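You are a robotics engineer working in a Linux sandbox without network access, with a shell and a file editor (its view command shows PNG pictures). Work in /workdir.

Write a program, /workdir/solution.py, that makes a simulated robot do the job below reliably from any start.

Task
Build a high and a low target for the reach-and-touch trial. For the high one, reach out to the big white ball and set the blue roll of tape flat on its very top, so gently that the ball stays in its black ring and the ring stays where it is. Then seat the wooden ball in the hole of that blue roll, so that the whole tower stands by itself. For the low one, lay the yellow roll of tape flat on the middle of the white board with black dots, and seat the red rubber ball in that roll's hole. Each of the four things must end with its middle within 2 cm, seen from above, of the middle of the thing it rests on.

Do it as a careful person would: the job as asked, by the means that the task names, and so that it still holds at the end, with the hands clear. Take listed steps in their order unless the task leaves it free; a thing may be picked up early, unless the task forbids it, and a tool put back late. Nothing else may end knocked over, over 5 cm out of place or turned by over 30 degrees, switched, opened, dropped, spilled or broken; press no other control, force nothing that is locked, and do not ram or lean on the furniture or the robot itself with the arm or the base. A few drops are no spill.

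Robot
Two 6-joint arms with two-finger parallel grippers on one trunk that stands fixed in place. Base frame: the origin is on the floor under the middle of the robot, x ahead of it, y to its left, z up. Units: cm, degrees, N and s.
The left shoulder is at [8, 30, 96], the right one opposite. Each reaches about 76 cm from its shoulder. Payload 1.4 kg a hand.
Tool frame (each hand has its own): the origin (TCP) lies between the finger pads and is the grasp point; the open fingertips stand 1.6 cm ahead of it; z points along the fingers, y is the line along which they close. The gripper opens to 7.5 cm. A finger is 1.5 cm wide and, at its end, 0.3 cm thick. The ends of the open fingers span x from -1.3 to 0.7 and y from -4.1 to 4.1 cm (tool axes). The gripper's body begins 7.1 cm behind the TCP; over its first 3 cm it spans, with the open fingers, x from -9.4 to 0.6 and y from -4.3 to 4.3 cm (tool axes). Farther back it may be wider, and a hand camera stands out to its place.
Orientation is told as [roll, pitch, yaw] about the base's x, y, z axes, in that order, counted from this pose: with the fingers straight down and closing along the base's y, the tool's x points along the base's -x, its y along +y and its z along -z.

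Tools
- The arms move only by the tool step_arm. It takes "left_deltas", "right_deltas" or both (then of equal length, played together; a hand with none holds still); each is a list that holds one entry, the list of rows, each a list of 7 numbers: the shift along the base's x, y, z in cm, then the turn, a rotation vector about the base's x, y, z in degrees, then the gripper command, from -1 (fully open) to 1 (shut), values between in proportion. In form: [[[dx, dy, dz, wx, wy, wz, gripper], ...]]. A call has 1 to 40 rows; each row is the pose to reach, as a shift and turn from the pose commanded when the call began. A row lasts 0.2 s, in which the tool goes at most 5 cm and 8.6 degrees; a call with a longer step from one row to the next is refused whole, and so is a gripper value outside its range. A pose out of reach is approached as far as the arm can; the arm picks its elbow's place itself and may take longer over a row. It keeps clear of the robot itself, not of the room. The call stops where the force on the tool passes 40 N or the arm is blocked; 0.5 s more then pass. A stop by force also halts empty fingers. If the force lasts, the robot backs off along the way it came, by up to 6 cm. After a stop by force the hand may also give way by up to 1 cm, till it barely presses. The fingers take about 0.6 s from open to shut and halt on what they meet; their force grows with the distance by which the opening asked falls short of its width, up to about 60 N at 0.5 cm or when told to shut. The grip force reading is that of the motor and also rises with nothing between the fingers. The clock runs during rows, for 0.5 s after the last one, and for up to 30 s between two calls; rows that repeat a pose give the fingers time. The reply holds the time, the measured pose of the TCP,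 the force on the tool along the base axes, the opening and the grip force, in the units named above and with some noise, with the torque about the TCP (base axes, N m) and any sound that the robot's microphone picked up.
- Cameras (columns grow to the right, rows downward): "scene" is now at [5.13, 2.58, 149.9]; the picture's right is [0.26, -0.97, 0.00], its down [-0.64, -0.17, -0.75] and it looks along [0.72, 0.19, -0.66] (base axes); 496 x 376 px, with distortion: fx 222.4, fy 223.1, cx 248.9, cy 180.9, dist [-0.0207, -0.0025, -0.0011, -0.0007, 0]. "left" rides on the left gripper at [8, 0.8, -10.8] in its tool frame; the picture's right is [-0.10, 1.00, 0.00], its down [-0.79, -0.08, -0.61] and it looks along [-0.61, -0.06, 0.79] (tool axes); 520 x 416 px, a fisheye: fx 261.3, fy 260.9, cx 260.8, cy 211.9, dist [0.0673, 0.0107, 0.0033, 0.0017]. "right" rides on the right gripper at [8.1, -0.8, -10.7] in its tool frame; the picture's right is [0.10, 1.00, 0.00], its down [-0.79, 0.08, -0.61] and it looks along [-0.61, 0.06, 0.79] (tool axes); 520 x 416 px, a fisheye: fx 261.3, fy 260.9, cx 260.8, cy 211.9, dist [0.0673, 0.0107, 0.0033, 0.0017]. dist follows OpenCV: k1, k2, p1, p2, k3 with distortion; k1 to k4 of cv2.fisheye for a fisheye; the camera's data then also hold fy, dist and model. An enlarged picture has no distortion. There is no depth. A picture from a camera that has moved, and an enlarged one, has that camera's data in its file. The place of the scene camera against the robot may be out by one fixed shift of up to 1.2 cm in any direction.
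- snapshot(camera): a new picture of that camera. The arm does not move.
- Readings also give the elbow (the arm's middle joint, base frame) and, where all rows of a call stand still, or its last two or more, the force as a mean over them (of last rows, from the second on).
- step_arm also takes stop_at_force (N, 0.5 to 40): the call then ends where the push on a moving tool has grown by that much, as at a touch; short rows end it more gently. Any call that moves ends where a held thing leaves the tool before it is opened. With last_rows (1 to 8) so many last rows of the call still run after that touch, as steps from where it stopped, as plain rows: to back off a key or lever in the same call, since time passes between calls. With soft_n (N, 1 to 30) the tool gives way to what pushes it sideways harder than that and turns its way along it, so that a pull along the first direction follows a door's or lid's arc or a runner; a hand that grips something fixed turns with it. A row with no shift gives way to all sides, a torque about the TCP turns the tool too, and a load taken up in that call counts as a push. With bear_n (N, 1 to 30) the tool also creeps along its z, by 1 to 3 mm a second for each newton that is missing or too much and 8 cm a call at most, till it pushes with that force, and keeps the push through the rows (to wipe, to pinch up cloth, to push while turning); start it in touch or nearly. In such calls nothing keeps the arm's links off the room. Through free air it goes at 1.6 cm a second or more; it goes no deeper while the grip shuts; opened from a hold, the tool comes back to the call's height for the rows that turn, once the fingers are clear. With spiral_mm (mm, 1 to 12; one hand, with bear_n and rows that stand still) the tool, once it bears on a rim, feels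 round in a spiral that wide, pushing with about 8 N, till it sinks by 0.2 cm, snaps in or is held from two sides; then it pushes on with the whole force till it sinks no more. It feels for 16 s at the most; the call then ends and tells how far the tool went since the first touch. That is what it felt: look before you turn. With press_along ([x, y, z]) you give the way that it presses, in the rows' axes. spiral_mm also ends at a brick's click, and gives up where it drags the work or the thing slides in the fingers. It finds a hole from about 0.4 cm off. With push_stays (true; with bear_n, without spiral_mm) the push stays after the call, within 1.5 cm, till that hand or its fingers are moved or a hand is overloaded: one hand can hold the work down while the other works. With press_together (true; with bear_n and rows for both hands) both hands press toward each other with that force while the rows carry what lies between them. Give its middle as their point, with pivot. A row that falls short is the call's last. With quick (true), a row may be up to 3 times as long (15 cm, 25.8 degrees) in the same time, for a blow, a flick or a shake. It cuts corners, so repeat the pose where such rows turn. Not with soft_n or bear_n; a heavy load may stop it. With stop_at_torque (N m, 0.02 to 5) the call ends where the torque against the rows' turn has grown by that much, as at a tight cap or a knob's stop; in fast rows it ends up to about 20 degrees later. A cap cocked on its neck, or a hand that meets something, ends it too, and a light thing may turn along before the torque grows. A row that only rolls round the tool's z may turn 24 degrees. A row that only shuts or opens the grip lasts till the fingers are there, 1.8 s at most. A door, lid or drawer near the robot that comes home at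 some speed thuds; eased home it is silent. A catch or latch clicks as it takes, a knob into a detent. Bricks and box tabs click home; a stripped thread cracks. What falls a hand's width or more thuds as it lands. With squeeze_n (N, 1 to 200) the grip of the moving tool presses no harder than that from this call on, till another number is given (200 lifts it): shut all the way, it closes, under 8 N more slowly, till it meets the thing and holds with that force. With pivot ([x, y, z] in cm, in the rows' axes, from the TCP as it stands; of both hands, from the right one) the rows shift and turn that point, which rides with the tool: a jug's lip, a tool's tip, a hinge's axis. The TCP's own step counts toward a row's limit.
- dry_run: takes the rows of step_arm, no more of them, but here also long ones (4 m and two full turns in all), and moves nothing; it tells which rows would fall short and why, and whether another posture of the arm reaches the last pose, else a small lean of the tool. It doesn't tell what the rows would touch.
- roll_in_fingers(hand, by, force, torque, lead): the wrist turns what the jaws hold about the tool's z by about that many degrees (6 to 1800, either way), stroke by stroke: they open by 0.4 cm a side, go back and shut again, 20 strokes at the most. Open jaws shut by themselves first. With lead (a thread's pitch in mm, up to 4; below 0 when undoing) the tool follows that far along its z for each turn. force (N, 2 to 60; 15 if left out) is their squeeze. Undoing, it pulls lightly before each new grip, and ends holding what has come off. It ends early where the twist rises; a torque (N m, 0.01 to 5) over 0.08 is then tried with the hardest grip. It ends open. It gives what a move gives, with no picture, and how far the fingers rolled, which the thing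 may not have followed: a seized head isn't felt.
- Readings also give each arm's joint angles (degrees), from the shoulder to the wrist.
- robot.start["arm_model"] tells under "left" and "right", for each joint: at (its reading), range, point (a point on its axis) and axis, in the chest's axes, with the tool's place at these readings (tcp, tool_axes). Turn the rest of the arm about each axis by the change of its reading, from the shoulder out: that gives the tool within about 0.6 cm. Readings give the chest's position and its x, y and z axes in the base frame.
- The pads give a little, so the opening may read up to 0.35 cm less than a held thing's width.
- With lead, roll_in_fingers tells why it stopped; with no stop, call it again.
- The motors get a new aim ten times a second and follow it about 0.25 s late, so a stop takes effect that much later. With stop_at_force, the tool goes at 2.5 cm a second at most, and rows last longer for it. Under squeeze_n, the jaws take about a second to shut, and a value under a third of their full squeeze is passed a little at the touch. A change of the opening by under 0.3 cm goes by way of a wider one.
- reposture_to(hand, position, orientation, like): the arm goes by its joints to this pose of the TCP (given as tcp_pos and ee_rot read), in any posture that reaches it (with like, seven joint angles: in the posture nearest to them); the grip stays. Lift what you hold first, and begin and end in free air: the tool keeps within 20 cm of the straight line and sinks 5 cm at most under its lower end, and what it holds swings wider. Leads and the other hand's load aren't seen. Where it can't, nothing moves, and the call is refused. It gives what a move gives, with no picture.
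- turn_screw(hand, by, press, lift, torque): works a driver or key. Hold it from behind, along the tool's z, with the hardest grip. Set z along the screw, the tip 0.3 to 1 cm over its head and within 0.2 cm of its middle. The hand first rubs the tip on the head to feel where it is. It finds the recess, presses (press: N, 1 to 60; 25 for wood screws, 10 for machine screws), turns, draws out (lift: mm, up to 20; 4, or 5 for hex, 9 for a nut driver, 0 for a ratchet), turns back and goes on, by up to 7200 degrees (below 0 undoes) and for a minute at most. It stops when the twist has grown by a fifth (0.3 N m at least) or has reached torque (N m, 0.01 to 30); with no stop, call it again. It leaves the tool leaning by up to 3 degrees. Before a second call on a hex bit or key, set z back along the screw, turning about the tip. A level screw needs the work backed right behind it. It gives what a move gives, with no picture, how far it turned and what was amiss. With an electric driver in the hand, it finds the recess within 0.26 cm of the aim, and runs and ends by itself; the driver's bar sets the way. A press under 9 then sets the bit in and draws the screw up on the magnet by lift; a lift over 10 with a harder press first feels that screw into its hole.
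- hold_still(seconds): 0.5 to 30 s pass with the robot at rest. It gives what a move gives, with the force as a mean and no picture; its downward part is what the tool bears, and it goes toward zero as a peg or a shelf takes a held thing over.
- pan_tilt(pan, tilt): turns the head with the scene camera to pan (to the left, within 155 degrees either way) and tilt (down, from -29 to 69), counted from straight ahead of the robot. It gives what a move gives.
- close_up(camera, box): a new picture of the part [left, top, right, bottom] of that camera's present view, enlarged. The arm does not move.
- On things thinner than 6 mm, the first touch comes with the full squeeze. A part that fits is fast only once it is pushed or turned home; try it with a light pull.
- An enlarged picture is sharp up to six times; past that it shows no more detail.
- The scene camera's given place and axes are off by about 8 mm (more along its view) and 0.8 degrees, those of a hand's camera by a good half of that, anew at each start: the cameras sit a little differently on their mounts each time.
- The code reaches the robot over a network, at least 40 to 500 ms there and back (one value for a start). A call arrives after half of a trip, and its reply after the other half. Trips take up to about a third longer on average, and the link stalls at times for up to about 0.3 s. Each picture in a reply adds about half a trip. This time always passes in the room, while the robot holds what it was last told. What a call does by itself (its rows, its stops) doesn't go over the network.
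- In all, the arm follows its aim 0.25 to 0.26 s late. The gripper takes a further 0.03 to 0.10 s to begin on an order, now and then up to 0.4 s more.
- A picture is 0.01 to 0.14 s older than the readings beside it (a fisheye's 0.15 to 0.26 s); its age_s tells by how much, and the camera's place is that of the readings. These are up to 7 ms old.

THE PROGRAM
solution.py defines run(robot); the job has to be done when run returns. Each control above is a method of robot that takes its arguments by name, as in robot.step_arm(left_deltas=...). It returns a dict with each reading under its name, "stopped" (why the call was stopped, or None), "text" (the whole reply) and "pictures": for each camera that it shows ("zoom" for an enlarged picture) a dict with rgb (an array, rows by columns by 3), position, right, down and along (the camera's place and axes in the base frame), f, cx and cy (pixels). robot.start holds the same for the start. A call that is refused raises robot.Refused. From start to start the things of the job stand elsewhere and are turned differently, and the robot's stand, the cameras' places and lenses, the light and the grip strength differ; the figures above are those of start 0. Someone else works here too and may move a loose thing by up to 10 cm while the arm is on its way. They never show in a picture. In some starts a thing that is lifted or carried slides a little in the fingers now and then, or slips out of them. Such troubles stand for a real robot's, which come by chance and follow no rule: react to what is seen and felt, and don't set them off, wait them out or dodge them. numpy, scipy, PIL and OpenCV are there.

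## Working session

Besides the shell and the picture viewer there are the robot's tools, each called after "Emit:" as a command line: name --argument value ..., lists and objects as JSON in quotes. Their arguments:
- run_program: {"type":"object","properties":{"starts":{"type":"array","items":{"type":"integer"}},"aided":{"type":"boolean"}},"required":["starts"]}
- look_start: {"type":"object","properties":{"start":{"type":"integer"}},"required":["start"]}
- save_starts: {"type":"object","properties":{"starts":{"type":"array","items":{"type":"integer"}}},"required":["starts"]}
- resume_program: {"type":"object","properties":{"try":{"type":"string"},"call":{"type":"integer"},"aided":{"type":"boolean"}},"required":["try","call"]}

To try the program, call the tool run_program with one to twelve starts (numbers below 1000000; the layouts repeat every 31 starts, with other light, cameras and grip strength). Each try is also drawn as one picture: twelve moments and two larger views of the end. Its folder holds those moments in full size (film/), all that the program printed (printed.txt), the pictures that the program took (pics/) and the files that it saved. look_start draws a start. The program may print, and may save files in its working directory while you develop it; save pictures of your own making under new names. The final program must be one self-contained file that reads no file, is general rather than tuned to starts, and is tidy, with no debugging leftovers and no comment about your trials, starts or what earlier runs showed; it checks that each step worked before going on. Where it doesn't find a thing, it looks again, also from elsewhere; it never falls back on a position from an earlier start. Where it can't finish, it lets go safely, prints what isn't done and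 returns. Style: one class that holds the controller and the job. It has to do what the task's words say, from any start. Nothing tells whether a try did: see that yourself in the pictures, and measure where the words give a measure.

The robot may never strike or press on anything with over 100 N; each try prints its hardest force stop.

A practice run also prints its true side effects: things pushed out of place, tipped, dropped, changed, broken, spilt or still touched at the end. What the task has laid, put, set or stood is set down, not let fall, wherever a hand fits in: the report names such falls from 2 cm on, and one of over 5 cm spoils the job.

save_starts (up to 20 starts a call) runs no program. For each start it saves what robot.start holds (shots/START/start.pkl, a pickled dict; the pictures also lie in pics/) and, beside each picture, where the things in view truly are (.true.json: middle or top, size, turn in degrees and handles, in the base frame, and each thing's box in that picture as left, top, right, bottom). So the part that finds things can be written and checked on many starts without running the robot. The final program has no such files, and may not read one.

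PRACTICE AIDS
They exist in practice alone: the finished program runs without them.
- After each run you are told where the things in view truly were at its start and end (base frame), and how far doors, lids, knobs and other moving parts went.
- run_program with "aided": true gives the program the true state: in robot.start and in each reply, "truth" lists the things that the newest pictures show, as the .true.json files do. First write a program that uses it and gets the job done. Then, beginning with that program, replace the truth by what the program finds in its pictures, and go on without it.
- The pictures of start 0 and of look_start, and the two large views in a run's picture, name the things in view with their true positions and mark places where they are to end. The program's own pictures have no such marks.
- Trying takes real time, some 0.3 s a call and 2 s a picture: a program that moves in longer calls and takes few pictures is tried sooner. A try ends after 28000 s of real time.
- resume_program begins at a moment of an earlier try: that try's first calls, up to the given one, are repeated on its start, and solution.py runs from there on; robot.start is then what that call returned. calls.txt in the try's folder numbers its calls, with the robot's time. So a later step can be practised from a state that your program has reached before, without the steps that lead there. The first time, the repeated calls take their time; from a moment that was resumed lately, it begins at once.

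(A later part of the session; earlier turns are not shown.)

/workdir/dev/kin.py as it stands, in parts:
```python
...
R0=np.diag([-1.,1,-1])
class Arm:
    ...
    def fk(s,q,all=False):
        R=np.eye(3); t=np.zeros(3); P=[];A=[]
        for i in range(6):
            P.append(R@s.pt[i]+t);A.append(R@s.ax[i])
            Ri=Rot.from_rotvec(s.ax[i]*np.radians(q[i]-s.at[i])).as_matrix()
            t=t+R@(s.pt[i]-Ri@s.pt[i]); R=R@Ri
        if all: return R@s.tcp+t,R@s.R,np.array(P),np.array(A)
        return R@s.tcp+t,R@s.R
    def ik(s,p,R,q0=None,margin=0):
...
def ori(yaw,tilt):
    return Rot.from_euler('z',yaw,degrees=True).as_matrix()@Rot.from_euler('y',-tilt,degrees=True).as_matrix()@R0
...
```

View /workdir/pics/a.png

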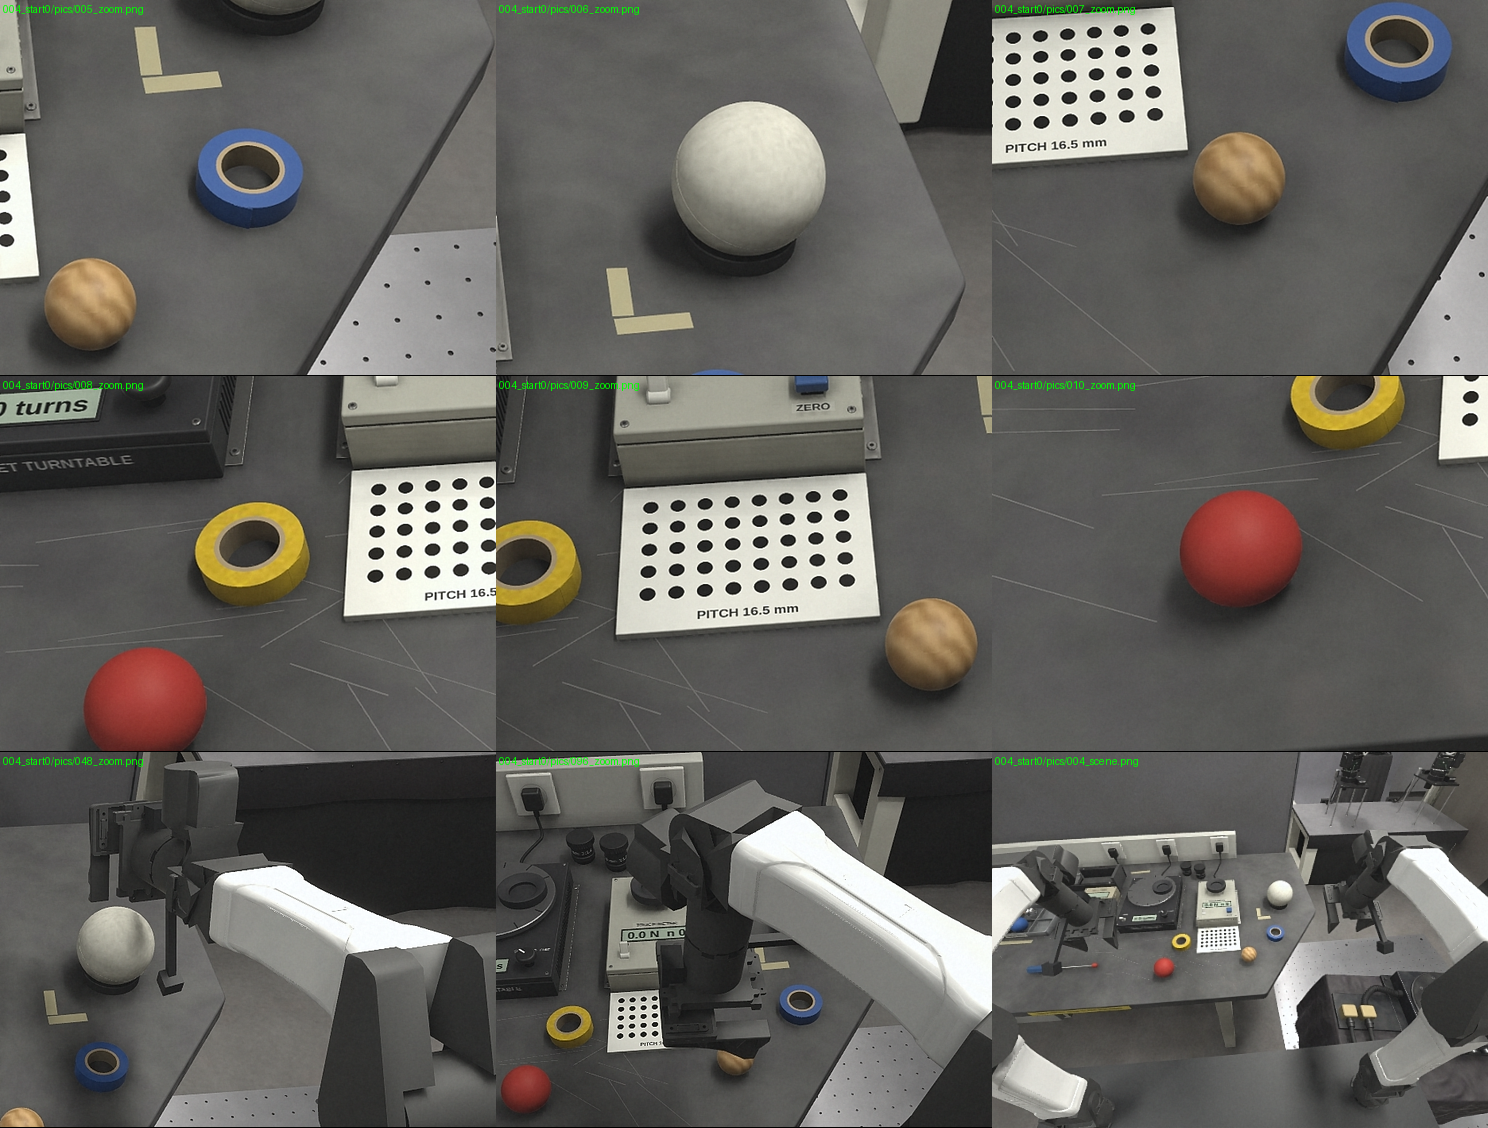

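View /workdir/pics/b.png

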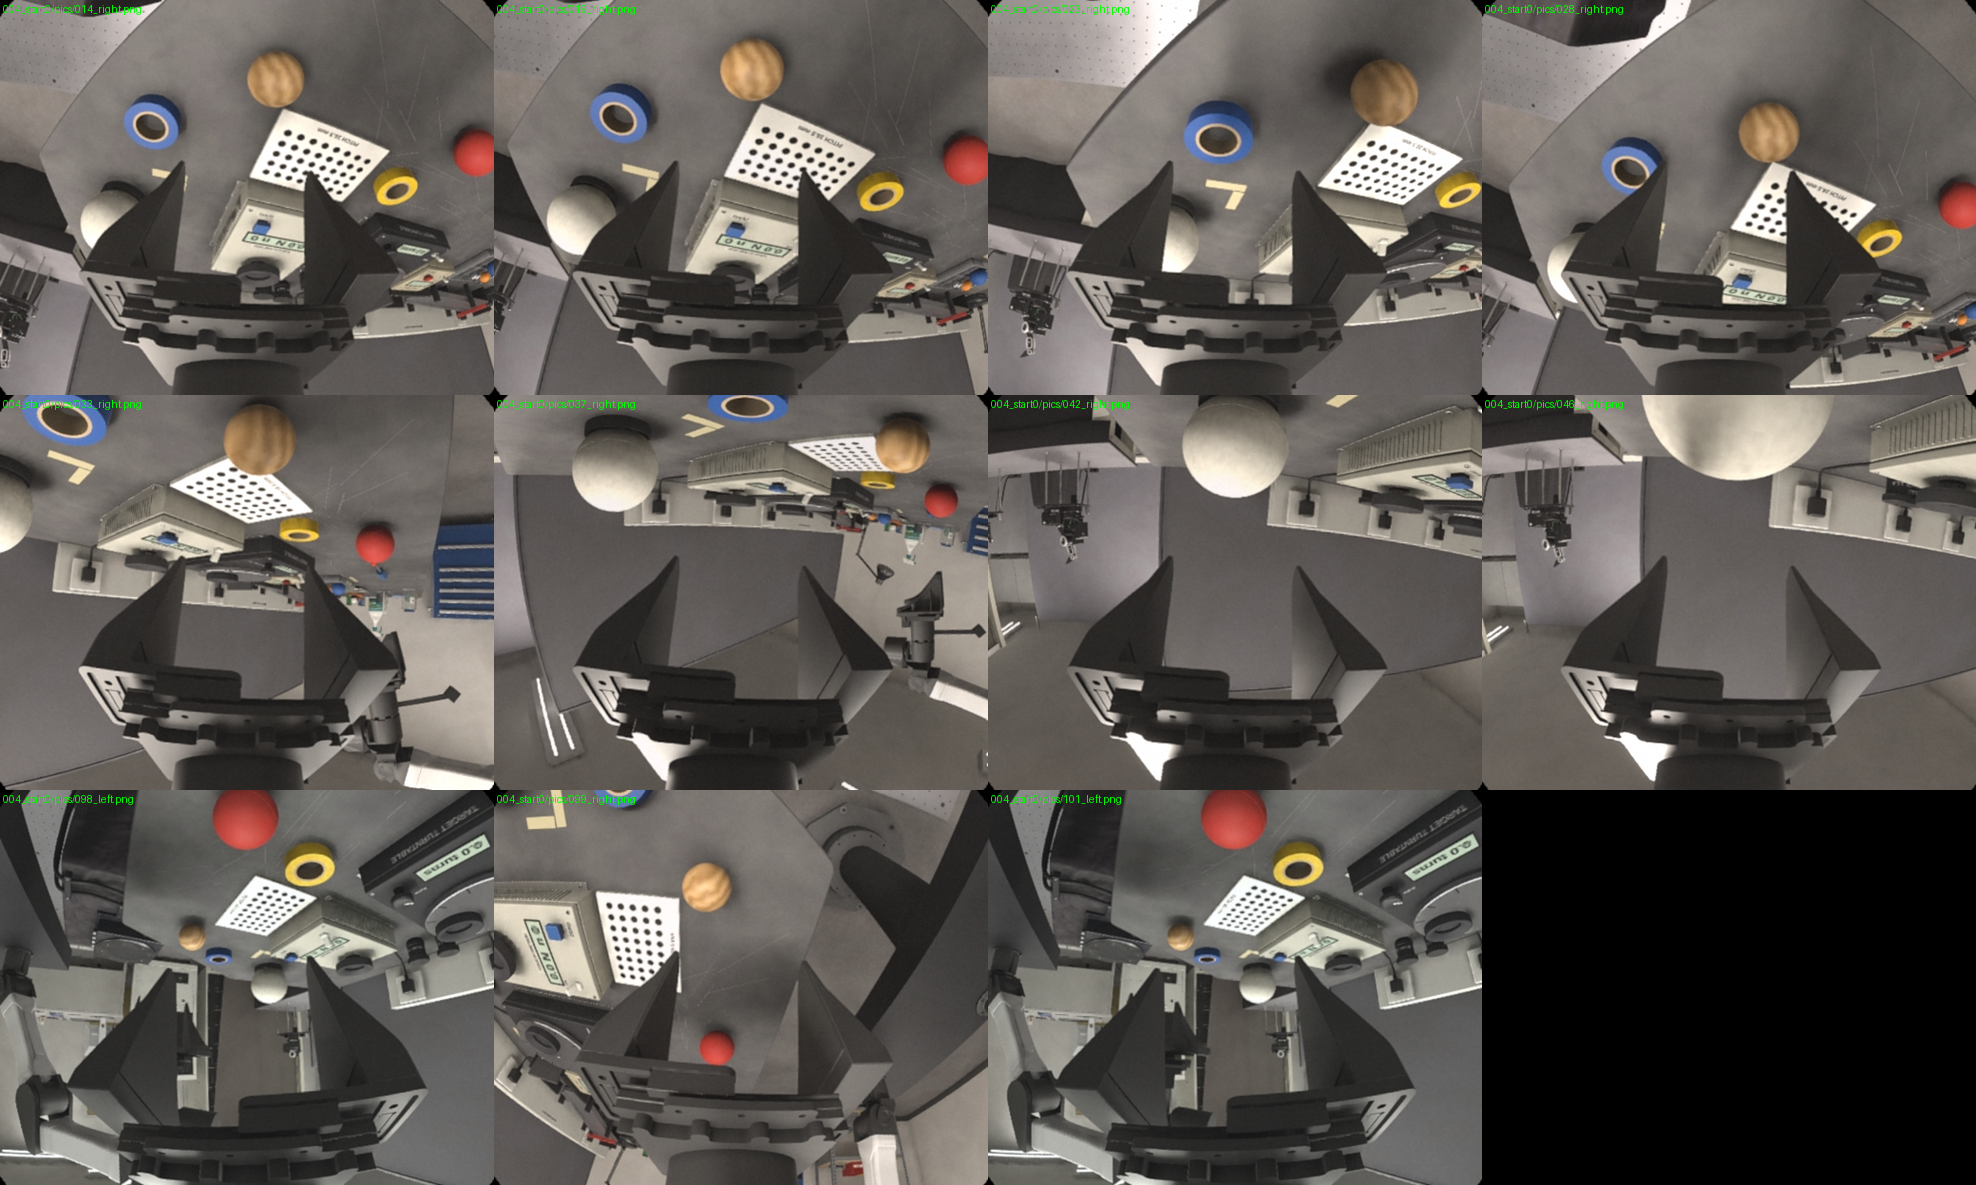

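```bash
cd /workdir/dev; cat > fr.py <<'E'
from kin import *
np.set_printoptions(precision=2,suppress=True,linewidth=220)
log=pickle.load(open('../runs/004_start0/log.pkl','rb'))
a=Arm(log[0][1],'right')
def pose(r,h='right'): return np.array(r[h+'_tcp_pos']),Rot.from_euler('xyz',r[h+'_ee_rot'],degrees=True).as_matrix()@R0
idx=[i for i,(n,r) in enumerate(log) if n=='close_up'][-2]
r=[r for n,r in log[:idx] if n=='step_arm'][-1]
pc,Rc=pose(r); k=idx+1
for ax in (2,0,1):
  for sg in (1,-1):
    for i in range(6):
        pc[ax]+=0.2*sg*(-1 if ax==0 else 1)
        r=log[k][1];k+=1
        q=np.array(r['right_joint angles'])[[0,1,3,4,5,6]]
        qm,_=a.ik(*pose(r),q)
        qc,_=a.ik(pc,Rc,q)
        pp,RR,P,A=a.fk(q,True)
        J=np.vstack([np.cross(A,pp-P).T/100,A.T])
        tau=-J.T@np.r_[r['right_wrist_force'],r['right_torque']]
        print(r['t'],q,qc-q,tau,pp-pose(r)[0])
E
python3 fr.py
```

```text
34.5 [ 6.6 41.3 68.1  0.8 88.6 -0.4] [ 0.02  0.   -0.45  0.45 -0.   -0.04] [-0.37  0.29  0.26  0.13  0.09 -0.02] [-0.01  0.02  0.01]
35.3 [ 6.5 41.3 68.   0.8 88.6 -0.4] [ 0.12 -0.05 -0.71  0.86 -0.   -0.04] [-0.77 -0.16 -0.52 -0.34  0.17 -0.13] [ 0.02 -0.05  0.06]
36.1 [ 6.5 41.3 68.   1.2 88.6 -0.4] [ 0.12 -0.11 -1.07  0.88 -0.   -0.04] [-0.44 -1.44 -2.06 -1.19  0.1   0.03] [ 0.02 -0.03 -0.01]
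36.9 [ 6.5 41.3 68.   1.3 88.6 -0.4] [ 0.12 -0.12 -1.51  1.24 -0.   -0.04] [-0.55 -0.99 -1.34 -0.78  0.17 -0.04] [-0.01 -0.05 -0.01]
37.7 [ 6.5 41.3 67.8  1.8 88.6 -0.4] [ 0.12 -0.16 -1.71  1.17 -0.   -0.04] [-0.18 -1.29 -1.76 -1.05  0.07 -0.  ] [-0.01 -0.05 -0.01]
38.5 [ 6.5 41.3 67.2  2.3 88.6 -0.4] [ 0.12 -0.19 -1.51  1.11 -0.   -0.04] [-0.16 -1.49 -1.87 -1.07  0.   -0.01] [-0.01 -0.02  0.  ]
39.3 [ 6.5 41.4 66.8  2.4 88.6 -0.4] [ 0.12 -0.27 -0.68  0.55 -0.   -0.04] [-0.61 -1.35 -2.36 -1.51  0.13 -0.06] [ 0.02  0.   -0.01]
40.0 [ 6.5 41.3 66.9  2.3 88.6 -0.4] [ 0.12 -0.13 -0.4   0.23 -0.   -0.04] [-0.71 -0.4  -0.56 -0.35  0.18 -0.02] [0.01 0.   0.05]
40.8 [ 6.5 41.3 66.9  2.2 88.6 -0.4] [ 0.12 -0.08 -0.03 -0.08 -0.   -0.04] [-0.1   0.93  0.94  0.49 -0.01 -0.  ] [-0.    0.01  0.05]
41.7 [ 6.5 41.4 67.4  1.8 88.6 -0.4] [ 0.12 -0.14 -0.14 -0.11 -0.   -0.04] [-0.48  0.37 -0.66 -0.6   0.1  -0.06] [-0.   -0.01 -0.04]
42.5 [ 6.5 41.3 67.7  1.3 88.6 -0.4] [ 0.12  0.01 -0.06 -0.03 -0.   -0.04] [-0.05  1.27  2.32  1.44 -0.02  0.03] [ 0.   -0.04 -0.01]
43.3 [ 6.5 41.3 68.3  0.8 88.6 -0.4] [ 0.12  0.05 -0.29  0.04 -0.   -0.04] [-0.05  0.8   1.59  1.   -0.02 -0.04] [0.01 0.01 0.01]
44.1 [ 6.4 41.3 69.1  0.5 88.6 -0.4] [ 0.24 -0.48 -0.19 -0.03  0.02 -0.03] [-0.59 -0.23  0.59  0.47  0.13 -0.04] [ 0.   -0.05 -0.05]
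44.9 [ 6.4 41.3 69.6  0.1 88.6 -0.4] [ 0.27 -1.    0.2   0.01  0.04 -0.02] [-0.54  0.82  1.3   0.78  0.11 -0.02] [ 0.05 -0.05  0.03]
45.7 [ 6.5 41.2 70.3  0.  88.6 -0.4] [ 0.2  -1.4   0.33 -0.22  0.07 -0.01] [-0.05  0.49  2.33  1.57 -0.04  0.01] [0.01 0.06 0.03]
46.5 [ 6.5 40.8 71.4 -0.4 88.6 -0.4] [ 0.22 -1.51  0.09 -0.17  0.1  -0.  ] [-0.4   0.43  1.85  1.25  0.09 -0.05] [0.   0.04 0.01]
47.3 [ 6.5 40.3 72.2 -0.6 88.6 -0.4] [ 0.25 -1.52  0.12 -0.3   0.12  0.01] [ 0.26  0.67  2.54  1.68 -0.09  0.01] [-0.01  0.   -0.06]
48.0 [ 6.4 39.6 73.4 -1.1 88.5 -0.4] [ 0.38 -1.31 -0.25 -0.13  0.25  0.02] [ 0.16  0.19  1.94  1.33 -0.09  0.01] [ 0.   -0.   -0.05]
48.8 [ 6.5 39.6 73.3 -1.  88.6 -0.4] [ 0.25 -0.82 -0.98  0.1   0.12  0.01] [ 0.12 -0.39  0.03  0.06 -0.07 -0.  ] [ 0.01 -0.03  0.05]
49.6 [ 6.5 39.7 73.  -1.  88.6 -0.4] [ 0.22 -0.41 -1.51  0.43  0.1  -0.  ] [-0.2  -1.34 -1.52 -0.84  0.04 -0.  ] [-0.01  0.03 -0.04]
50.4 [ 6.5 39.7 72.  -1.  88.6 -0.4] [ 0.2   0.07 -1.31  0.74  0.07 -0.01] [ 0.36 -0.6  -1.33 -0.84 -0.09  0.01] [-0.01  0.03 -0.01]
51.2 [ 6.5 39.8 71.2 -0.8 88.6 -0.4] [ 0.17  0.49 -1.38  0.89  0.05 -0.02] [-0.69 -0.23 -1.29 -0.88  0.16 -0.06] [-0.01  0.05 -0.02]
52.0 [ 6.4 40.4 70.2 -0.6 88.6 -0.4] [ 0.25  0.41 -1.26  1.04  0.02 -0.03] [-0.73 -0.13 -1.79 -1.24  0.18 -0.08] [ 0.01 -0.05  0.04]
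52.8 [ 6.4 40.7 69.7 -0.4 88.5 -0.4] [ 0.22  0.66 -1.69  1.24  0.1  -0.04] [-0.7  -0.5  -1.79 -1.19  0.18 -0.07] [0.02 0.01 0.  ]
53.6 [ 6.5 40.7 69.7 -0.4 88.6 -0.4] [ 0.34  0.72 -1.8   1.28  0.21  0.04] [ 0.62 -0.34 -1.37 -0.91 -0.14  0.08] [ 0.02 -0.05 -0.03]
54.4 [ 6.7 40.8 69.4 -0.3 88.7 -0.4] [ 0.36  0.68 -1.61  1.23  0.31  0.11] [ 0.46  0.04 -2.14 -1.56 -0.06  0.04] [-0.   -0.    0.07]
55.1 [ 6.7 41.1 69.  -0.1 88.7 -0.4] [ 0.58  0.42 -1.26  1.03  0.52  0.19] [ 0.36 -0.73 -2.95 -2.   -0.05  0.05] [ 0.02 -0.03 -0.04]
55.9 [ 7.  41.1 69.  -0.1 88.8 -0.4] [ 0.5   0.49 -1.37  1.07  0.63  0.26] [ 0.   -0.41 -1.55 -1.03  0.01  0.06] [-0.01 -0.01 -0.05]
56.7 [ 7.2 41.3 68.6  0.1 89.  -0.4] [ 0.52  0.37 -1.11  0.93  0.63  0.34] [ 0.23 -1.07 -1.96 -1.21 -0.01  0.06] [-0.02 -0.03  0.01]
57.5 [ 7.5 41.3 68.6  0.1 89.2 -0.3] [ 0.44  0.44 -1.23  0.98  0.64  0.32] [ 0.32 -0.57 -1.46 -0.95 -0.06  0.05] [-0.01 -0.02  0.01]
58.3 [ 7.4 41.3 68.6  0.1 89.2 -0.3] [ 0.32  0.37 -1.11  0.93  0.43  0.24] [-0.01 -0.24 -1.22 -0.84  0.03  0.03] [ 0.02 -0.06  0.01]
59.0 [ 7.2 41.3 68.6  0.  89.1 -0.3] [ 0.3   0.3  -0.99  0.99  0.33  0.16] [-0.14 -0.22  0.53  0.42 -0.02 -0.03] [ 0.03 -0.04  0.01]
59.8 [ 7.2 41.3 68.6  0.1 89.1 -0.3] [ 0.08  0.24 -0.89  0.85  0.12  0.09] [-0.09  0.09 -0.59 -0.44  0.01  0.01] [-0.    0.08 -0.  ]
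60.6 [ 6.8 41.3 68.6  0.2 88.9 -0.3] [ 0.26  0.17 -0.78  0.7   0.11  0.01] [-0.25 -0.51 -0.91 -0.55  0.02 -0.02] [-0.02 -0.05 -0.01]
61.4 [ 6.8 41.3 68.6  0.2 88.9 -0.3] [ 0.04  0.11 -0.67  0.66 -0.09 -0.06] [-0.13 -0.47 -0.89 -0.53 -0.01 -0.  ] [-0.01  0.05  0.01]
62.2 [ 6.6 41.3 68.6  0.2 88.7 -0.3] [ 0.02  0.05 -0.57  0.63 -0.1  -0.14] [-0.02 -0.23 -0.48 -0.28 -0.02 -0.07] [-0.01 -0.01  0.01]
```

```bash
cd /workdir; python3 - <<'E'
k=open('dev/kin.py').read().split("if __name__")[0]
open('solution.py','w').write(k+'''
def run(robot):
    np.set_printoptions(precision=2,suppress=True,linewidth=200)
    log=[('start',robot.start,None)]
    S={'r':robot.start}
    def call(name,tag=None,**k):
        r=getattr(robot,name)(**k); log.append((name,r,tag))
        if 'left_tcp_pos' in r: S['r']=r
        return r
    def pose(h):
        r=S['r']; return np.array(r[h+'_tcp_pos']),Rot.from_euler('xyz',r[h+'_ee_rot'],degrees=True).as_matrix()@R0
    def joints(h): return np.array(S['r'][h+'_joint angles'])[[0,1,3,4,5,6]]
    arm={h:Arm(robot.start,h) for h in ('left','right')}
    cmd={h:pose(h) for h in arm}
    def move(h,p,R,g=-1,dwell=0,kind='move'):
        q,e=arm[h].ik(np.array(p),R,joints(h),2)
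        if e>0.05: print('unreachable',p); return None
        p0,Rn=cmd[h]; d=np.array(p)-p0; w=np.degrees(Rot.from_matrix(R@Rn.T).as_rotvec())
        n=int(max(np.linalg.norm(d)/3,np.linalg.norm(w)/6))+1
        rows=[[*(d*(i+1)/n),*(w*(i+1)/n),g] for i in range(n)]
        rows+=rows[-1:]*dwell
        r=call('step_arm',(kind,h,np.array(p),R,q),**{h+'_deltas':[[[float(x) for x in q] for q in rows]]})
        cmd[h]=np.array(p,float),R
        if kind=='move':
            p1,R1=pose(h)
            print(h,'to',np.array(p),'err',p1-p,q-joints(h),r['stopped'],[k for k in r if 'reach' in k])
        return q
    def ident(h):
        q0,_=arm[h].ik(*cmd[h],joints(h))
        s=np.array([.5,1,-1,1,.7,.7])*[1,1,1,1,1,1]
        for a in [-2,2,-2,-1.5,-1,-.5,0,.25,.5,.75,1,1.25,1.5,1.5,1.5,2,1,0,-.5,-1,-1,-1,-2,0]:
            move(h,*arm[h].fk(q0+a*s),kind='ident')
    move('left',(40,32,104),ori(0,20))
    move('right',(40,-32,104),ori(0,20))
    r=call('pan_tilt',pan=-5,tilt=50)
    r=call('snapshot',camera='scene')
    for t in r['truth']:
        if t['name'] in('insulating tape','white ball','wooden ball','red ball','dot calibration board'):
            P=r['pictures']['scene'];v=np.array(t['centre'])-P['position'];cx=P['cx']+P['f']*(v@P['right'])/(v@P['along']);cy=P['cy']+P['f']*(v@P['down'])/(v@P['along'])
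            z=call('close_up',t['name'],camera='scene',box=[int(cx-41),int(cy-31),int(cx+41),int(cy+31)])
    W=np.array([t['centre'] for t in r['truth'] if t['name']=='white ball'][0]); o=W-(71,-22,90.2)
    for h,L in (('right',[((45,-10,98),30,30,0),((52,-17,97),15,35,1),((52,-5,98),35,45,0),((42,-14,96),50,15,0),((48,-20,98),45,55,0),((50,-22,100),45,70,1),((56,-24,100),25,70,0),((62,-23,101),8,70,0),((69,-22,102),8,72,1),((69,-22,102),30,72,0),((45,-35,102),0,50,0)]),
                ('left',[((42,20,99),-15,25,0),((50,16,98),-20,30,1),((52,5,98),-30,40,1),((45,8,98),-50,30,0),((45,15,99),-40,55,0)])):
        for p,y,t,i in L:
            if move(h,np.array(p)+o,ori(y,t),dwell=2) is None: continue
            call('snapshot',camera=h)
            if i: ident(h)
    pickle.dump(log,open('log.pkl','wb'))
''')
E
```

```text
(no output)
```

Emit:
run_program --starts '[0,4,5,6]' --aided true

```text
start 0: the program ran to its end; ended at 136 s after 162 calls; force stops 0; side effects: none; picture: runs/005_start0/film.png
truly, at the start (base frame, cm): insulating tape middle [54.4, -17.6, 85.9], turned -99.0 degrees; white ball middle [71.0, -22.0, 90.2], turned -90.0 degrees; wooden ball middle [45.0, -7.0, 87.5], turned -90.0 degrees; insulating tape middle [53.2, 15.9, 85.9], turned -22.0 degrees; dot calibration board middle [54.0, 3.0, 85.3], turned -90.0 degrees; red ball middle [42.0, 20.0, 88.0], turned -90.0 degrees; speed dial middle [62.8, 22.0, 91.0], turned to -50.0 degrees (shut -50.0, open 50.0); touch probe middle [46.0, 53.9, 86.0], turned -90.0 degrees; touch meter switch middle [63.3, 7.8, 91.0], turned to 25.0 degrees (shut -25.0, open 25.0); rubber ball ring middle [71.0, -22.0, 85.7], turned -90.0 degrees; zero button middle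 [62.9, -1.5, 90.9], slid to -0.0 (shut 0.0, open 0.4); turntable platter middle [77.5, 28.2, 90.6], turned to 0.0 degrees (shut 0.0, open 360.0); reset button middle [73.0, 48.5, 89.9], slid to -0.0 (shut 0.0, open 0.4); roll timer switch middle [72.3, 55.5, 90.0], turned to -25.0 degrees (shut -25.0, open 25.0)
truly, at the end (base frame, cm): insulating tape middle [54.4, -17.6, 85.9], turned -99.0 degrees; white ball middle [71.0, -22.0, 90.2], turned -90.0 degrees; wooden ball middle [45.0, -7.0, 87.5], turned -90.0 degrees; insulating tape middle [53.2, 15.9, 85.9], turned -22.0 degrees; dot calibration board middle [54.0, 3.0, 85.3], turned -90.0 degrees; red ball middle [42.0, 20.0, 88.0], turned -90.0 degrees; speed dial middle [62.8, 22.0, 91.0], turned to -50.0 degrees (shut -50.0, open 50.0); touch meter switch middle [63.3, 7.8, 91.0], turned to 25.0 degrees (shut -25.0, open 25.0); zero button middle [62.9, -1.5, 90.9], slid to -0.0 (shut 0.0, open 0.4); turntable switch middle [62.2, 37.0, 90.5], turned to -25.0 degrees (shut -25.0, open 25.0); rubber ball ring middle [71.0, -22.0, 85.7], turned -90.0 degrees; touch meter cup middle [76.0, 3.0, 92.0], slid to 0.0 (shut -0.1, open 0.6); turntable platter middle [77.5, 28.2, 90.6], turned to 0.0 degrees (shut 0.0, open 360.0); reset button middle [73.0, 48.5, 89.9], slid to -0.0 (shut 0.0, open 0.4); touch probe middle [46.0, 53.9, 86.0], turned -90.0 degrees
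truly, parts that move: speed dial turns from -50 (shut) to 50 (open) degrees: -50 at the start, -50 to -50 on the way, -50 at the end; touch meter switch turns from -25 (shut) to 25 (open) degrees: 25 at the start, 25 to 25 on the way, 25 at the end; zero button slides from 0 (shut) to 4 (open) mm: -0 at the start, -0 to -0 on the way, -0 at the end; turntable platter turns from 0 (shut) to 360 (open) degrees: 0 at the start, 0 to 0 on the way, 0 at the end; reset button slides from 0 (shut) to 4 (open) mm: -0 at the start, -0 to -0 on the way, -0 at the end; roll timer switch turns from -25 (shut) to 25 (open) degrees: -25 at the start, -25 to -25 on the way, -25 at the end; touch meter cup slides from -1 (shut) to 6 (open) mm: 0 at the start, 0 to 0 on the way, 0 at the end; turntable switch turns from -25 (shut) to 25 (open) degrees: -25 at the start, -25 to -25 on the way, -25 at the end
left to [ 40  32 104] err [-0.03 -0.14 -0.41] [-0.23 -0.58 -0.1  -0.09 -0.11 -0.32] None []
right to [ 40 -32 104] err [-0.06  0.26 -0.49] [-0.63 -0.07 -0.93  0.53 -0.5  -0.72] None []
right to [ 45. -10.  98.] err [-0.71 -0.15  0.14] [-0.28  1.18 -1.   -0.64 -0.29 -0.45] None []
right to [ 52. -17.  97.] err [-0.32  0.04  0.46] [-0.21  0.35  0.68 -1.53  0.01  0.33] None []
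right to [52. -5. 98.] err [-0.17 -0.47  0.04] [ 0.35  0.67 -0.78 -0.02 -0.17 -0.3 ] None []
right to [ 42. -14.  96.] err [-0.05  0.36 -0.61] [-0.27 -0.81 -0.24  0.52  0.47 -0.29] None []
right to [ 48. -20.  98.] err [ 0.08  0.01 -0.35] [-0.29 -0.64  0.38 -0.41 -0.7   0.08] None []
right to [ 50. -22. 100.] err [ 0.08  0.   -0.04] [-0.14 -0.28  0.69 -1.1  -0.39  0.47] None []
right to [ 56. -24. 100.] err [-0.36 -0.2  -0.2 ] [ 0.35  0.5  -0.67 -0.25  0.65  0.26] None []
right to [ 62. -23. 101.] err [-0.14 -0.15  0.42] [ 0.23  0.67 -0.61  0.55  0.2   0.2 ] None []
right to [ 69. -22. 102.] err [-0.18 -0.32  0.61] [ 0.41  0.91 -0.64  0.34  0.36  0.3 ] None []
right to [ 69. -22. 102.] err [-0.12  0.08  0.46] [-0.12  0.69 -0.51  0.42 -0.37 -0.16] None []
right to [ 45. -35. 102.] err [0.38 0.17 0.34] [-0.26 -0.31  0.58  0.34  0.14  0.1 ] None []
left to [42. 20. 99.] err [ 0.05 -0.01  0.08] [ 0.07  0.26 -0.22  0.25  0.14  0.11] None []
left to [50. 16. 98.] err [-0.44  0.41 -0.09] [ 0.3   1.17 -1.77  0.52 -0.01 -0.06] None []
left to [52.  5. 98.] err [-0.45  0.2   0.22] [-0.02  0.85 -0.56 -0.68 -0.01  0.08] None []
left to [45.  8. 98.] err [ 0.13 -0.38 -0.24] [-0.41 -0.68  0.33  0.42 -0.28 -0.41] None []
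left to [45. 15. 99.] err [ 0.03 -0.13 -0.17] [-0.44 -0.5   0.62 -0.82 -0.59  0.17] None []

start 4: the program ran to its end; ended at 145 s after 162 calls; force stops 0; side effects: none; picture: runs/005_start4/film.png
truly, at the start (base frame, cm): insulating tape middle [64.4, -25.8, 85.9], turned -133.0 degrees; white ball middle [76.0, -27.0, 90.2], turned -90.0 degrees; wooden ball middle [50.0, -12.0, 87.5], turned -90.0 degrees; insulating tape middle [57.5, 15.1, 85.9], turned 99.0 degrees; dot calibration board middle [59.0, -2.0, 85.3], turned -90.0 degrees; red ball middle [47.0, 15.0, 88.0], turned -90.0 degrees; touch probe middle [51.0, 48.9, 86.0], turned -90.0 degrees; turntable switch middle [67.2, 32.0, 90.5], turned to -25.0 degrees (shut -25.0, open 25.0); speed dial middle [67.8, 17.0, 91.0], turned to -50.0 degrees (shut -50.0, open 50.0); rubber ball ring middle [76.0, -27.0, 85.7], turned -90.0 degrees; zero button middle [67.9, -6.5, 90.9], slid to -0.0 (shut 0.0, open 0.4); touch meter switch middle [68.3, 2.8, 91.0], turned to 25.0 degrees (shut -25.0, open 25.0); reset button middle [78.0, 43.5, 89.9], slid to -0.0 (shut 0.0, open 0.4); roll timer switch middle [77.3, 50.5, 90.0], turned to -25.0 degrees (shut -25.0, open 25.0); turntable platter middle [82.5, 23.2, 90.6], turned to 0.0 degrees (shut 0.0, open 360.0)
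truly, at the end (base frame, cm): insulating tape middle [64.4, -25.8, 85.9], turned -133.0 degrees; white ball middle [76.0, -27.0, 90.2], turned -90.0 degrees; wooden ball middle [50.0, -12.0, 87.5], turned -90.0 degrees; insulating tape middle [57.5, 15.1, 85.9], turned 99.0 degrees; dot calibration board middle [59.0, -2.0, 85.3], turned -90.0 degrees; red ball middle [47.0, 15.0, 88.0], turned -90.0 degrees; speed dial middle [67.8, 17.0, 91.0], turned to -50.0 degrees (shut -50.0, open 50.0); touch meter switch middle [68.3, 2.8, 91.0], turned to 25.0 degrees (shut -25.0, open 25.0); zero button middle [67.9, -6.5, 90.9], slid to -0.0 (shut 0.0, open 0.4); turntable switch middle [67.2, 32.0, 90.5], turned to -25.0 degrees (shut -25.0, open 25.0); rubber ball ring middle [76.0, -27.0, 85.7], turned -90.0 degrees; touch meter cup middle [81.0, -2.0, 92.0], slid to 0.0 (shut -0.1, open 0.6); turntable platter middle [82.5, 23.2, 90.6], turned to 0.0 degrees (shut 0.0, open 360.0)
truly, parts that move: turntable switch turns from -25 (shut) to 25 (open) degrees: -25 at the start, -25 to -25 on the way, -25 at the end; speed dial turns from -50 (shut) to 50 (open) degrees: -50 at the start, -50 to -50 on the way, -50 at the end; zero button slides from 0 (shut) to 4 (open) mm: -0 at the start, -0 to -0 on the way, -0 at the end; touch meter switch turns from -25 (shut) to 25 (open) degrees: 25 at the start, 25 to 25 on the way, 25 at the end; reset button slides from 0 (shut) to 4 (open) mm: -0 at the start, -0 to -0 on the way, -0 at the end; roll timer switch turns from -25 (shut) to 25 (open) degrees: -25 at the start, -25 to -25 on the way, -25 at the end; turntable platter turns from 0 (shut) to 360 (open) degrees: 0 at the start, 0 to 0 on the way, 0 at the end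; touch meter cup slides from -1 (shut) to 6 (open) mm: 0 at the start, 0 to 0 on the way, 0 at the end
left to [ 40  32 104] err [ 0.23 -0.11 -0.49] [-0.32 -0.92  0.02  0.22 -0.3  -0.31] None []
right to [ 40 -32 104] err [-0.02  0.07 -0.69] [-0.14 -0.61 -0.77  0.31 -0.11 -0.52] None []
right to [ 50. -15.  98.] err [-0.28 -0.25  0.16] [ 0.03  0.57 -0.42 -0.36 -0.44 -0.55] None []
right to [ 57. -22.  97.] err [-0.29  0.04  0.36] [-0.08  0.46  0.19 -0.85  0.16  0.36] None []
right to [ 57. -10.  98.] err [ 0.01 -0.24  0.23] [ 0.2   0.37 -0.07 -0.05 -0.3  -0.43] None []
right to [ 47. -19.  96.] err [-0.09  0.21 -0.46] [-0.14 -0.57 -0.22  0.13  0.36 -0.4 ] None []
right to [ 53. -25.  98.] err [ 0.14 -0.16 -0.43] [-0.08 -0.95  0.96 -1.13 -0.5   0.72] None []
right to [ 55. -27. 100.] err [ 0.24 -0.12 -0.39] [-0.07 -0.78  0.82 -0.92 -0.47  0.63] None []
right to [ 61. -29. 100.] err [-0.32 -0.14  0.03] [ 0.27  0.56 -0.62  0.03  0.49  0.16] None []
right to [ 67. -28. 101.] err [-0.2  -0.09  0.39] [ 0.13  0.84 -0.88  0.73  0.12  0.26] None []
right to [ 74. -27. 102.] err [-0.22 -0.12  0.62] [ 0.14  0.98 -0.71  0.16  0.39  0.25] None []
right to [ 74. -27. 102.] err [-0.06  0.07  0.6 ] [-0.07  0.7  -0.45  0.35 -0.16 -0.43] None []
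right to [ 50. -40. 102.] err [ 0.39  0.1  -0.11] [-0.27 -0.71  0.51  0.38 -0.06 -0.09] None []
left to [47. 15. 99.] err [-0.46  0.09  0.21] [-0.01  0.37  0.08 -1.17  0.21  0.18] None []
left to [55. 11. 98.] err [-0.01  0.33  0.41] [ 0.22  0.69 -0.44  0.03 -0.44 -0.16] None []
left to [57.  0. 98.] err [0.15 0.1  0.21] [ 0.24 -1.28  3.09 -1.92  0.05 -0.19] None []
left to [50.  3. 98.] err [-0.11  0.02 -0.8 ] [-0.08 -0.5  -0.79  0.42 -0.23 -0.26] None []
left to [50. 10. 99.] err [-0.04 -0.02 -0.29] [-0.17 -0.43  0.3  -0.57 -0.12  0.47] None []

start 5: the program ran to its end; ended at 156 s after 162 calls; force stops 0; side effects: none; picture: runs/005_start5/film.png
truly, at the start (base frame, cm): insulating tape middle [42.4, -10.1, 85.9], turned 131.0 degrees; white ball middle [66.0, -17.0, 90.2], turned -90.0 degrees; wooden ball middle [40.0, -2.0, 87.5], turned -90.0 degrees; insulating tape middle [48.2, 25.2, 85.9], turned -117.0 degrees; dot calibration board middle [49.0, 8.0, 85.3], turned -90.0 degrees; red ball middle [37.0, 25.0, 88.0], turned -90.0 degrees; speed dial middle [57.8, 27.0, 91.0], turned to -50.0 degrees (shut -50.0, open 50.0); turntable switch middle [57.2, 42.0, 90.5], turned to -25.0 degrees (shut -25.0, open 25.0); rubber ball ring middle [66.0, -17.0, 85.7], turned -90.0 degrees; touch meter switch middle [58.3, 12.8, 91.0], turned to 25.0 degrees (shut -25.0, open 25.0); touch probe middle [41.0, 58.9, 86.0], turned -90.0 degrees; zero button middle [57.9, 3.5, 90.9], slid to -0.0 (shut 0.0, open 0.4); turntable platter middle [72.5, 33.2, 90.6], turned to 0.0 degrees (shut 0.0, open 360.0); reset button middle [68.0, 53.5, 89.9], slid to -0.0 (shut 0.0, open 0.4)
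truly, at the end (base frame, cm): insulating tape middle [42.4, -10.1, 85.9], turned 131.0 degrees; white ball middle [66.0, -17.0, 90.2], turned -90.0 degrees; wooden ball middle [40.0, -2.0, 87.5], turned -90.0 degrees; insulating tape middle [48.2, 25.2, 85.9], turned -117.0 degrees; dot calibration board middle [49.0, 8.0, 85.3], turned -90.0 degrees; red ball middle [37.0, 25.0, 88.0], turned -90.0 degrees; speed dial middle [57.8, 27.0, 91.0], turned to -50.0 degrees (shut -50.0, open 50.0); touch meter switch middle [58.3, 12.8, 91.0], turned to 25.0 degrees (shut -25.0, open 25.0); zero button middle [57.9, 3.5, 90.9], slid to -0.0 (shut 0.0, open 0.4); turntable switch middle [57.2, 42.0, 90.5], turned to -25.0 degrees (shut -25.0, open 25.0); touch meter cup middle [71.0, 8.0, 92.0], slid to 0.0 (shut -0.1, open 0.6); rubber ball ring middle [66.0, -17.0, 85.7], turned -90.0 degrees; turntable platter middle [72.5, 33.2, 90.6], turned to 0.0 degrees (shut 0.0, open 360.0); reset button middle [68.0, 53.5, 89.9], slid to -0.0 (shut 0.0, open 0.4)
truly, parts that move: speed dial turns from -50 (shut) to 50 (open) degrees: -50 at the start, -50 to -50 on the way, -50 at the end; turntable switch turns from -25 (shut) to 25 (open) degrees: -25 at the start, -25 to -25 on the way, -25 at the end; touch meter switch turns from -25 (shut) to 25 (open) degrees: 25 at the start, 25 to 25 on the way, 25 at the end; zero button slides from 0 (shut) to 4 (open) mm: -0 at the start, -0 to -0 on the way, -0 at the end; turntable platter turns from 0 (shut) to 360 (open) degrees: 0 at the start, 0 to 0 on the way, 0 at the end; reset button slides from 0 (shut) to 4 (open) mm: -0 at the start, -0 to -0 on the way, -0 at the end; touch meter cup slides from -1 (shut) to 6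 (open) mm: 0 at the start, 0 to 0 on the way, 0 at the end; roll timer switch turns from -25 (shut) to 25 (open) degrees: -25 at the start, -25 to -25 on the way, -25 at the end
left to [ 40  32 104] err [-0.08 -0.16 -0.03] [-0.33  0.54 -0.76  0.55 -0.41 -0.51] None []
right to [ 40 -32 104] err [ 0.11  0.02 -0.54] [-0.13 -0.56 -0.54  0.44 -0.11 -0.32] None []
right to [40. -5. 98.] err [-0.2  -0.15  0.09] [ 0.08  0.6  -0.46 -0.15  0.33  0.14] None []
right to [ 47. -12.  97.] err [-0.14  0.07  0.6 ] [-0.08  0.5   0.61 -0.89  0.33  0.03] None []
right to [47.  0. 98.] err [-0.12 -0.24  0.25] [ 0.14  0.64 -0.33 -0.3  -0.09 -0.29] None []
right to [37. -9. 96.] err [ 0.17  0.03 -0.25] [-0.01 -0.32 -0.18  0.66 -0.17 -0.1 ] None []
right to [ 43. -15.  98.] err [ 0.09  0.04 -0.12] [-0.11 -0.61  0.67 -0.74 -0.22  0.03] None []
right to [ 45. -17. 100.] err [ 0.05  0.13 -0.17] [-0.26 -0.48  0.59 -0.99 -0.11  0.39] None []
right to [ 51. -19. 100.] err [-0.32 -0.16 -0.2 ] [ 0.28  0.49 -0.8  -0.03  0.58  0.15] None []
right to [ 57. -18. 101.] err [-0.11 -0.16  0.24] [ 0.26  0.62 -0.77  0.8   0.63  0.26] None []
right to [ 64. -17. 102.] err [-0.22  0.04  0.29] [-0.08  0.74 -0.95  0.82 -0.09 -0.21] None []
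right to [ 64. -17. 102.] err [-0.2   0.02  0.33] [-0.16  0.71 -0.65  0.25 -0.29 -0.09] None []
right to [ 40. -30. 102.] err [0.34 0.02 0.18] [ 0.1  -0.05 -0.02  0.99  0.3   0.3 ] None []
left to [37. 25. 99.] err [ 0.03  0.18 -0.1 ] [ 0.34 -0.44  0.36 -0.38 -0.03 -0.26] None []
left to [45. 21. 98.] err [-0.35  0.18  0.05] [ 0.11  0.42 -0.3  -0.47 -0.24 -0.34] None []
left to [47. 10. 98.] err [-0.35  0.17 -0.07] [ 0.24  0.47 -0.57 -0.39  0.54  0.15] None []
left to [40. 13. 98.] err [ 0.23 -0.16 -0.22] [-0.16 -0.56  0.1   0.53 -0.37 -0.42] None []
left to [40. 20. 99.] err [ 0.07  0.   -0.03] [-0.39 -0.35  0.51 -0.6  -0.75  0.24] None []

start 6: the program ran to its end; ended at 137 s after 162 calls; force stops 0; side effects: none; picture: runs/005_start6/film.png
truly, at the start (base frame, cm): insulating tape middle [50.2, -14.9, 85.9], turned 143.0 degrees; white ball middle [66.0, -22.0, 90.2], turned -90.0 degrees; wooden ball middle [40.0, -7.0, 87.5], turned -90.0 degrees; insulating tape middle [34.8, 11.4, 85.9], turned 164.0 degrees; dot calibration board middle [49.0, 3.0, 85.3], turned -90.0 degrees; red ball middle [37.0, 20.0, 88.0], turned -90.0 degrees; turntable switch middle [57.2, 37.0, 90.5], turned to -25.0 degrees (shut -25.0, open 25.0); speed dial middle [57.8, 22.0, 91.0], turned to -50.0 degrees (shut -50.0, open 50.0); rubber ball ring middle [66.0, -22.0, 85.7], turned -90.0 degrees; touch probe middle [41.0, 53.9, 86.0], turned -90.0 degrees; touch meter switch middle [58.3, 7.8, 91.0], turned to 25.0 degrees (shut -25.0, open 25.0); turntable platter middle [72.5, 28.2, 90.6], turned to 0.0 degrees (shut 0.0, open 360.0); reset button middle [68.0, 48.5, 89.9], slid to -0.0 (shut 0.0, open 0.4); zero button middle [57.9, -1.5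, 90.9], slid to -0.0 (shut 0.0, open 0.4); roll timer switch middle [67.3, 55.5, 90.0], turned to -25.0 degrees (shut -25.0, open 25.0); touch meter cup middle [71.0, 3.0, 92.0], slid to 0.0 (shut -0.1, open 0.6)
truly, at the end (base frame, cm): insulating tape middle [50.2, -14.9, 85.9], turned 143.0 degrees; white ball middle [66.0, -22.0, 90.2], turned -90.0 degrees; wooden ball middle [40.0, -7.0, 87.5], turned -90.0 degrees; insulating tape middle [34.8, 11.4, 85.9], turned 164.0 degrees; dot calibration board middle [49.0, 3.0, 85.3], turned -90.0 degrees; red ball middle [37.0, 20.0, 88.0], turned -90.0 degrees; speed dial middle [57.8, 22.0, 91.0], turned to -50.0 degrees (shut -50.0, open 50.0); touch meter switch middle [58.3, 7.8, 91.0], turned to 25.0 degrees (shut -25.0, open 25.0); zero button middle [57.9, -1.5, 90.9], slid to -0.0 (shut 0.0, open 0.4); turntable switch middle [57.2, 37.0, 90.5], turned to -25.0 degrees (shut -25.0, open 25.0); rubber ball ring middle [66.0, -22.0, 85.7], turned -90.0 degrees; touch meter cup middle [71.0, 3.0, 92.0], slid to 0.0 (shut -0.1, open 0.6); turntable platter middle [72.5, 28.2, 90.6], turned to 0.0 degrees (shut 0.0, open 360.0); reset button middle [68.0, 48.5, 89.9], slid to -0.0 (shut 0.0, open 0.4)
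truly, parts that move: turntable switch turns from -25 (shut) to 25 (open) degrees: -25 at the start, -25 to -25 on the way, -25 at the end; speed dial turns from -50 (shut) to 50 (open) degrees: -50 at the start, -50 to -50 on the way, -50 at the end; touch meter switch turns from -25 (shut) to 25 (open) degrees: 25 at the start, 25 to 25 on the way, 25 at the end; turntable platter turns from 0 (shut) to 360 (open) degrees: 0 at the start, 0 to 0 on the way, 0 at the end; reset button slides from 0 (shut) to 4 (open) mm: -0 at the start, -0 to -0 on the way, -0 at the end; zero button slides from 0 (shut) to 4 (open) mm: -0 at the start, -0 to -0 on the way, -0 at the end; roll timer switch turns from -25 (shut) to 25 (open) degrees: -25 at the start, -25 to -25 on the way, -25 at the end; touch meter cup slides from -1 (shut) to 6 (open) mm: 0 at the start, 0 to 0 on the way, 0 at the end
left to [ 40  32 104] err [ 0.12  0.04 -0.57] [ 0.09 -0.81 -0.24  0.19 -0.1  -0.  ] None []
right to [ 40 -32 104] err [-0.31  0.1  -0.63] [-0.34  0.2  -1.56  0.58 -0.51 -0.53] None []
right to [ 40. -10.  98.] err [0.08 0.03 0.4 ] [ 0.02  0.28  0.36 -0.15 -0.04 -0.05] None []
right to [ 47. -17.  97.] err [-0.44  0.08 -0.09] [-0.2   0.46 -0.46 -0.48  0.22  0.26] None []
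right to [47. -5. 98.] err [-0.23 -0.34 -0.28] [ 0.07  0.42 -0.81 -0.03 -0.43 -0.53] None []
right to [ 37. -14.  96.] err [ 0.06  0.32 -0.41] [-0.34 -0.47 -0.26  0.85  0.16 -0.24] None []
right to [ 43. -20.  98.] err [ 0.14  0.08 -0.07] [-0.29 -0.73  0.9  -0.91 -0.35  0.27] None []
right to [ 45. -22. 100.] err [ 0.03  0.03 -0.15] [-0.23 -0.19  0.23 -0.56 -0.41  0.37] None []
right to [ 51. -24. 100.] err [-0.55 -0.01 -0.3 ] [ 0.14  0.71 -0.81 -0.73  0.34  0.15] None []
right to [ 57. -23. 101.] err [-0.18  0.    0.09] [ 0.03  0.44 -0.76  0.71  0.25  0.41] None []
right to [ 64. -22. 102.] err [-0.22 -0.02  0.31] [-0.    0.67 -0.58  0.3  -0.19  0.13] None []
right to [ 64. -22. 102.] err [-0.17  0.28  0.31] [-0.34  0.62 -0.72  0.57 -0.49 -0.73] None []
right to [ 40. -35. 102.] err [0.31 0.2  0.02] [-0.45 -0.49  0.34  0.34 -0.07 -0.31] None []
left to [37. 20. 99.] err [ 0.02  0.03 -0.45] [ 0.19 -0.28 -0.59  0.61  0.25  0.19] None []
left to [45. 16. 98.] err [-0.23  0.03 -0.19] [-0.07  0.36 -0.78  0.23 -0.33 -0.63] None []
left to [47.  5. 98.] err [-0.25  0.22  0.13] [ 0.14  0.61 -0.44 -0.26  0.26  0.15] None []
left to [40.  8. 98.] err [ 0.16 -0.23 -0.13] [-0.27 -0.47  0.33  0.25 -0.45 -0.16] None []
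left to [40. 15. 99.] err [ 0.03 -0.11  0.01] [-0.24 -0.35  0.75 -0.77 -0.33  0.21] None []
```

```bash
cd /workdir/dev; cat > fr2.py <<'E'
from kin import *
import cv2
np.set_printoptions(precision=2,suppress=True,linewidth=220)
def pose(r,h='right'): return np.array(r[h+'_tcp_pos']),Rot.from_euler('xyz',r[h+'_ee_rot'],degrees=True).as_matrix()@R0
im=np.full((4*260,6*320,3),255,np.uint8)
for si,s in enumerate((0,4,5,6)):
    log=pickle.load(open(f'../runs/005_start{s}/log.pkl','rb'))
    E=[(t[4],np.array(r[t[1]+'_joint angles'])[[0,1,3,4,5,6]]) for n,r,t in log if n=='step_arm' and t[0]=='ident']
    E=np.array(E).reshape(-1,24,2,6)
    for j in range(6):
        ox,oy=j*320+10,si*260+130
        for v in(-1,0,1): cv2.line(im,(ox,oy+v*70),(ox+290,oy+v*70),(200,200,200))
        for k,c in zip(range(len(E)),[(255,0,0),(0,150,0),(0,0,255),(0,180,180),(180,0,180)]):
            d=(E[k,:,0,j]-E[k,:,1,j])*(-1 if j==2 else 1)
            cv2.polylines(im,[np.c_[ox+np.arange(24)*12,oy-d*70].astype(np.int32)],False,c,1,cv2.LINE_AA)
cv2.imwrite('../pics/a.png',im)
E
python3 fr2.py
```

```text
(no output)
```

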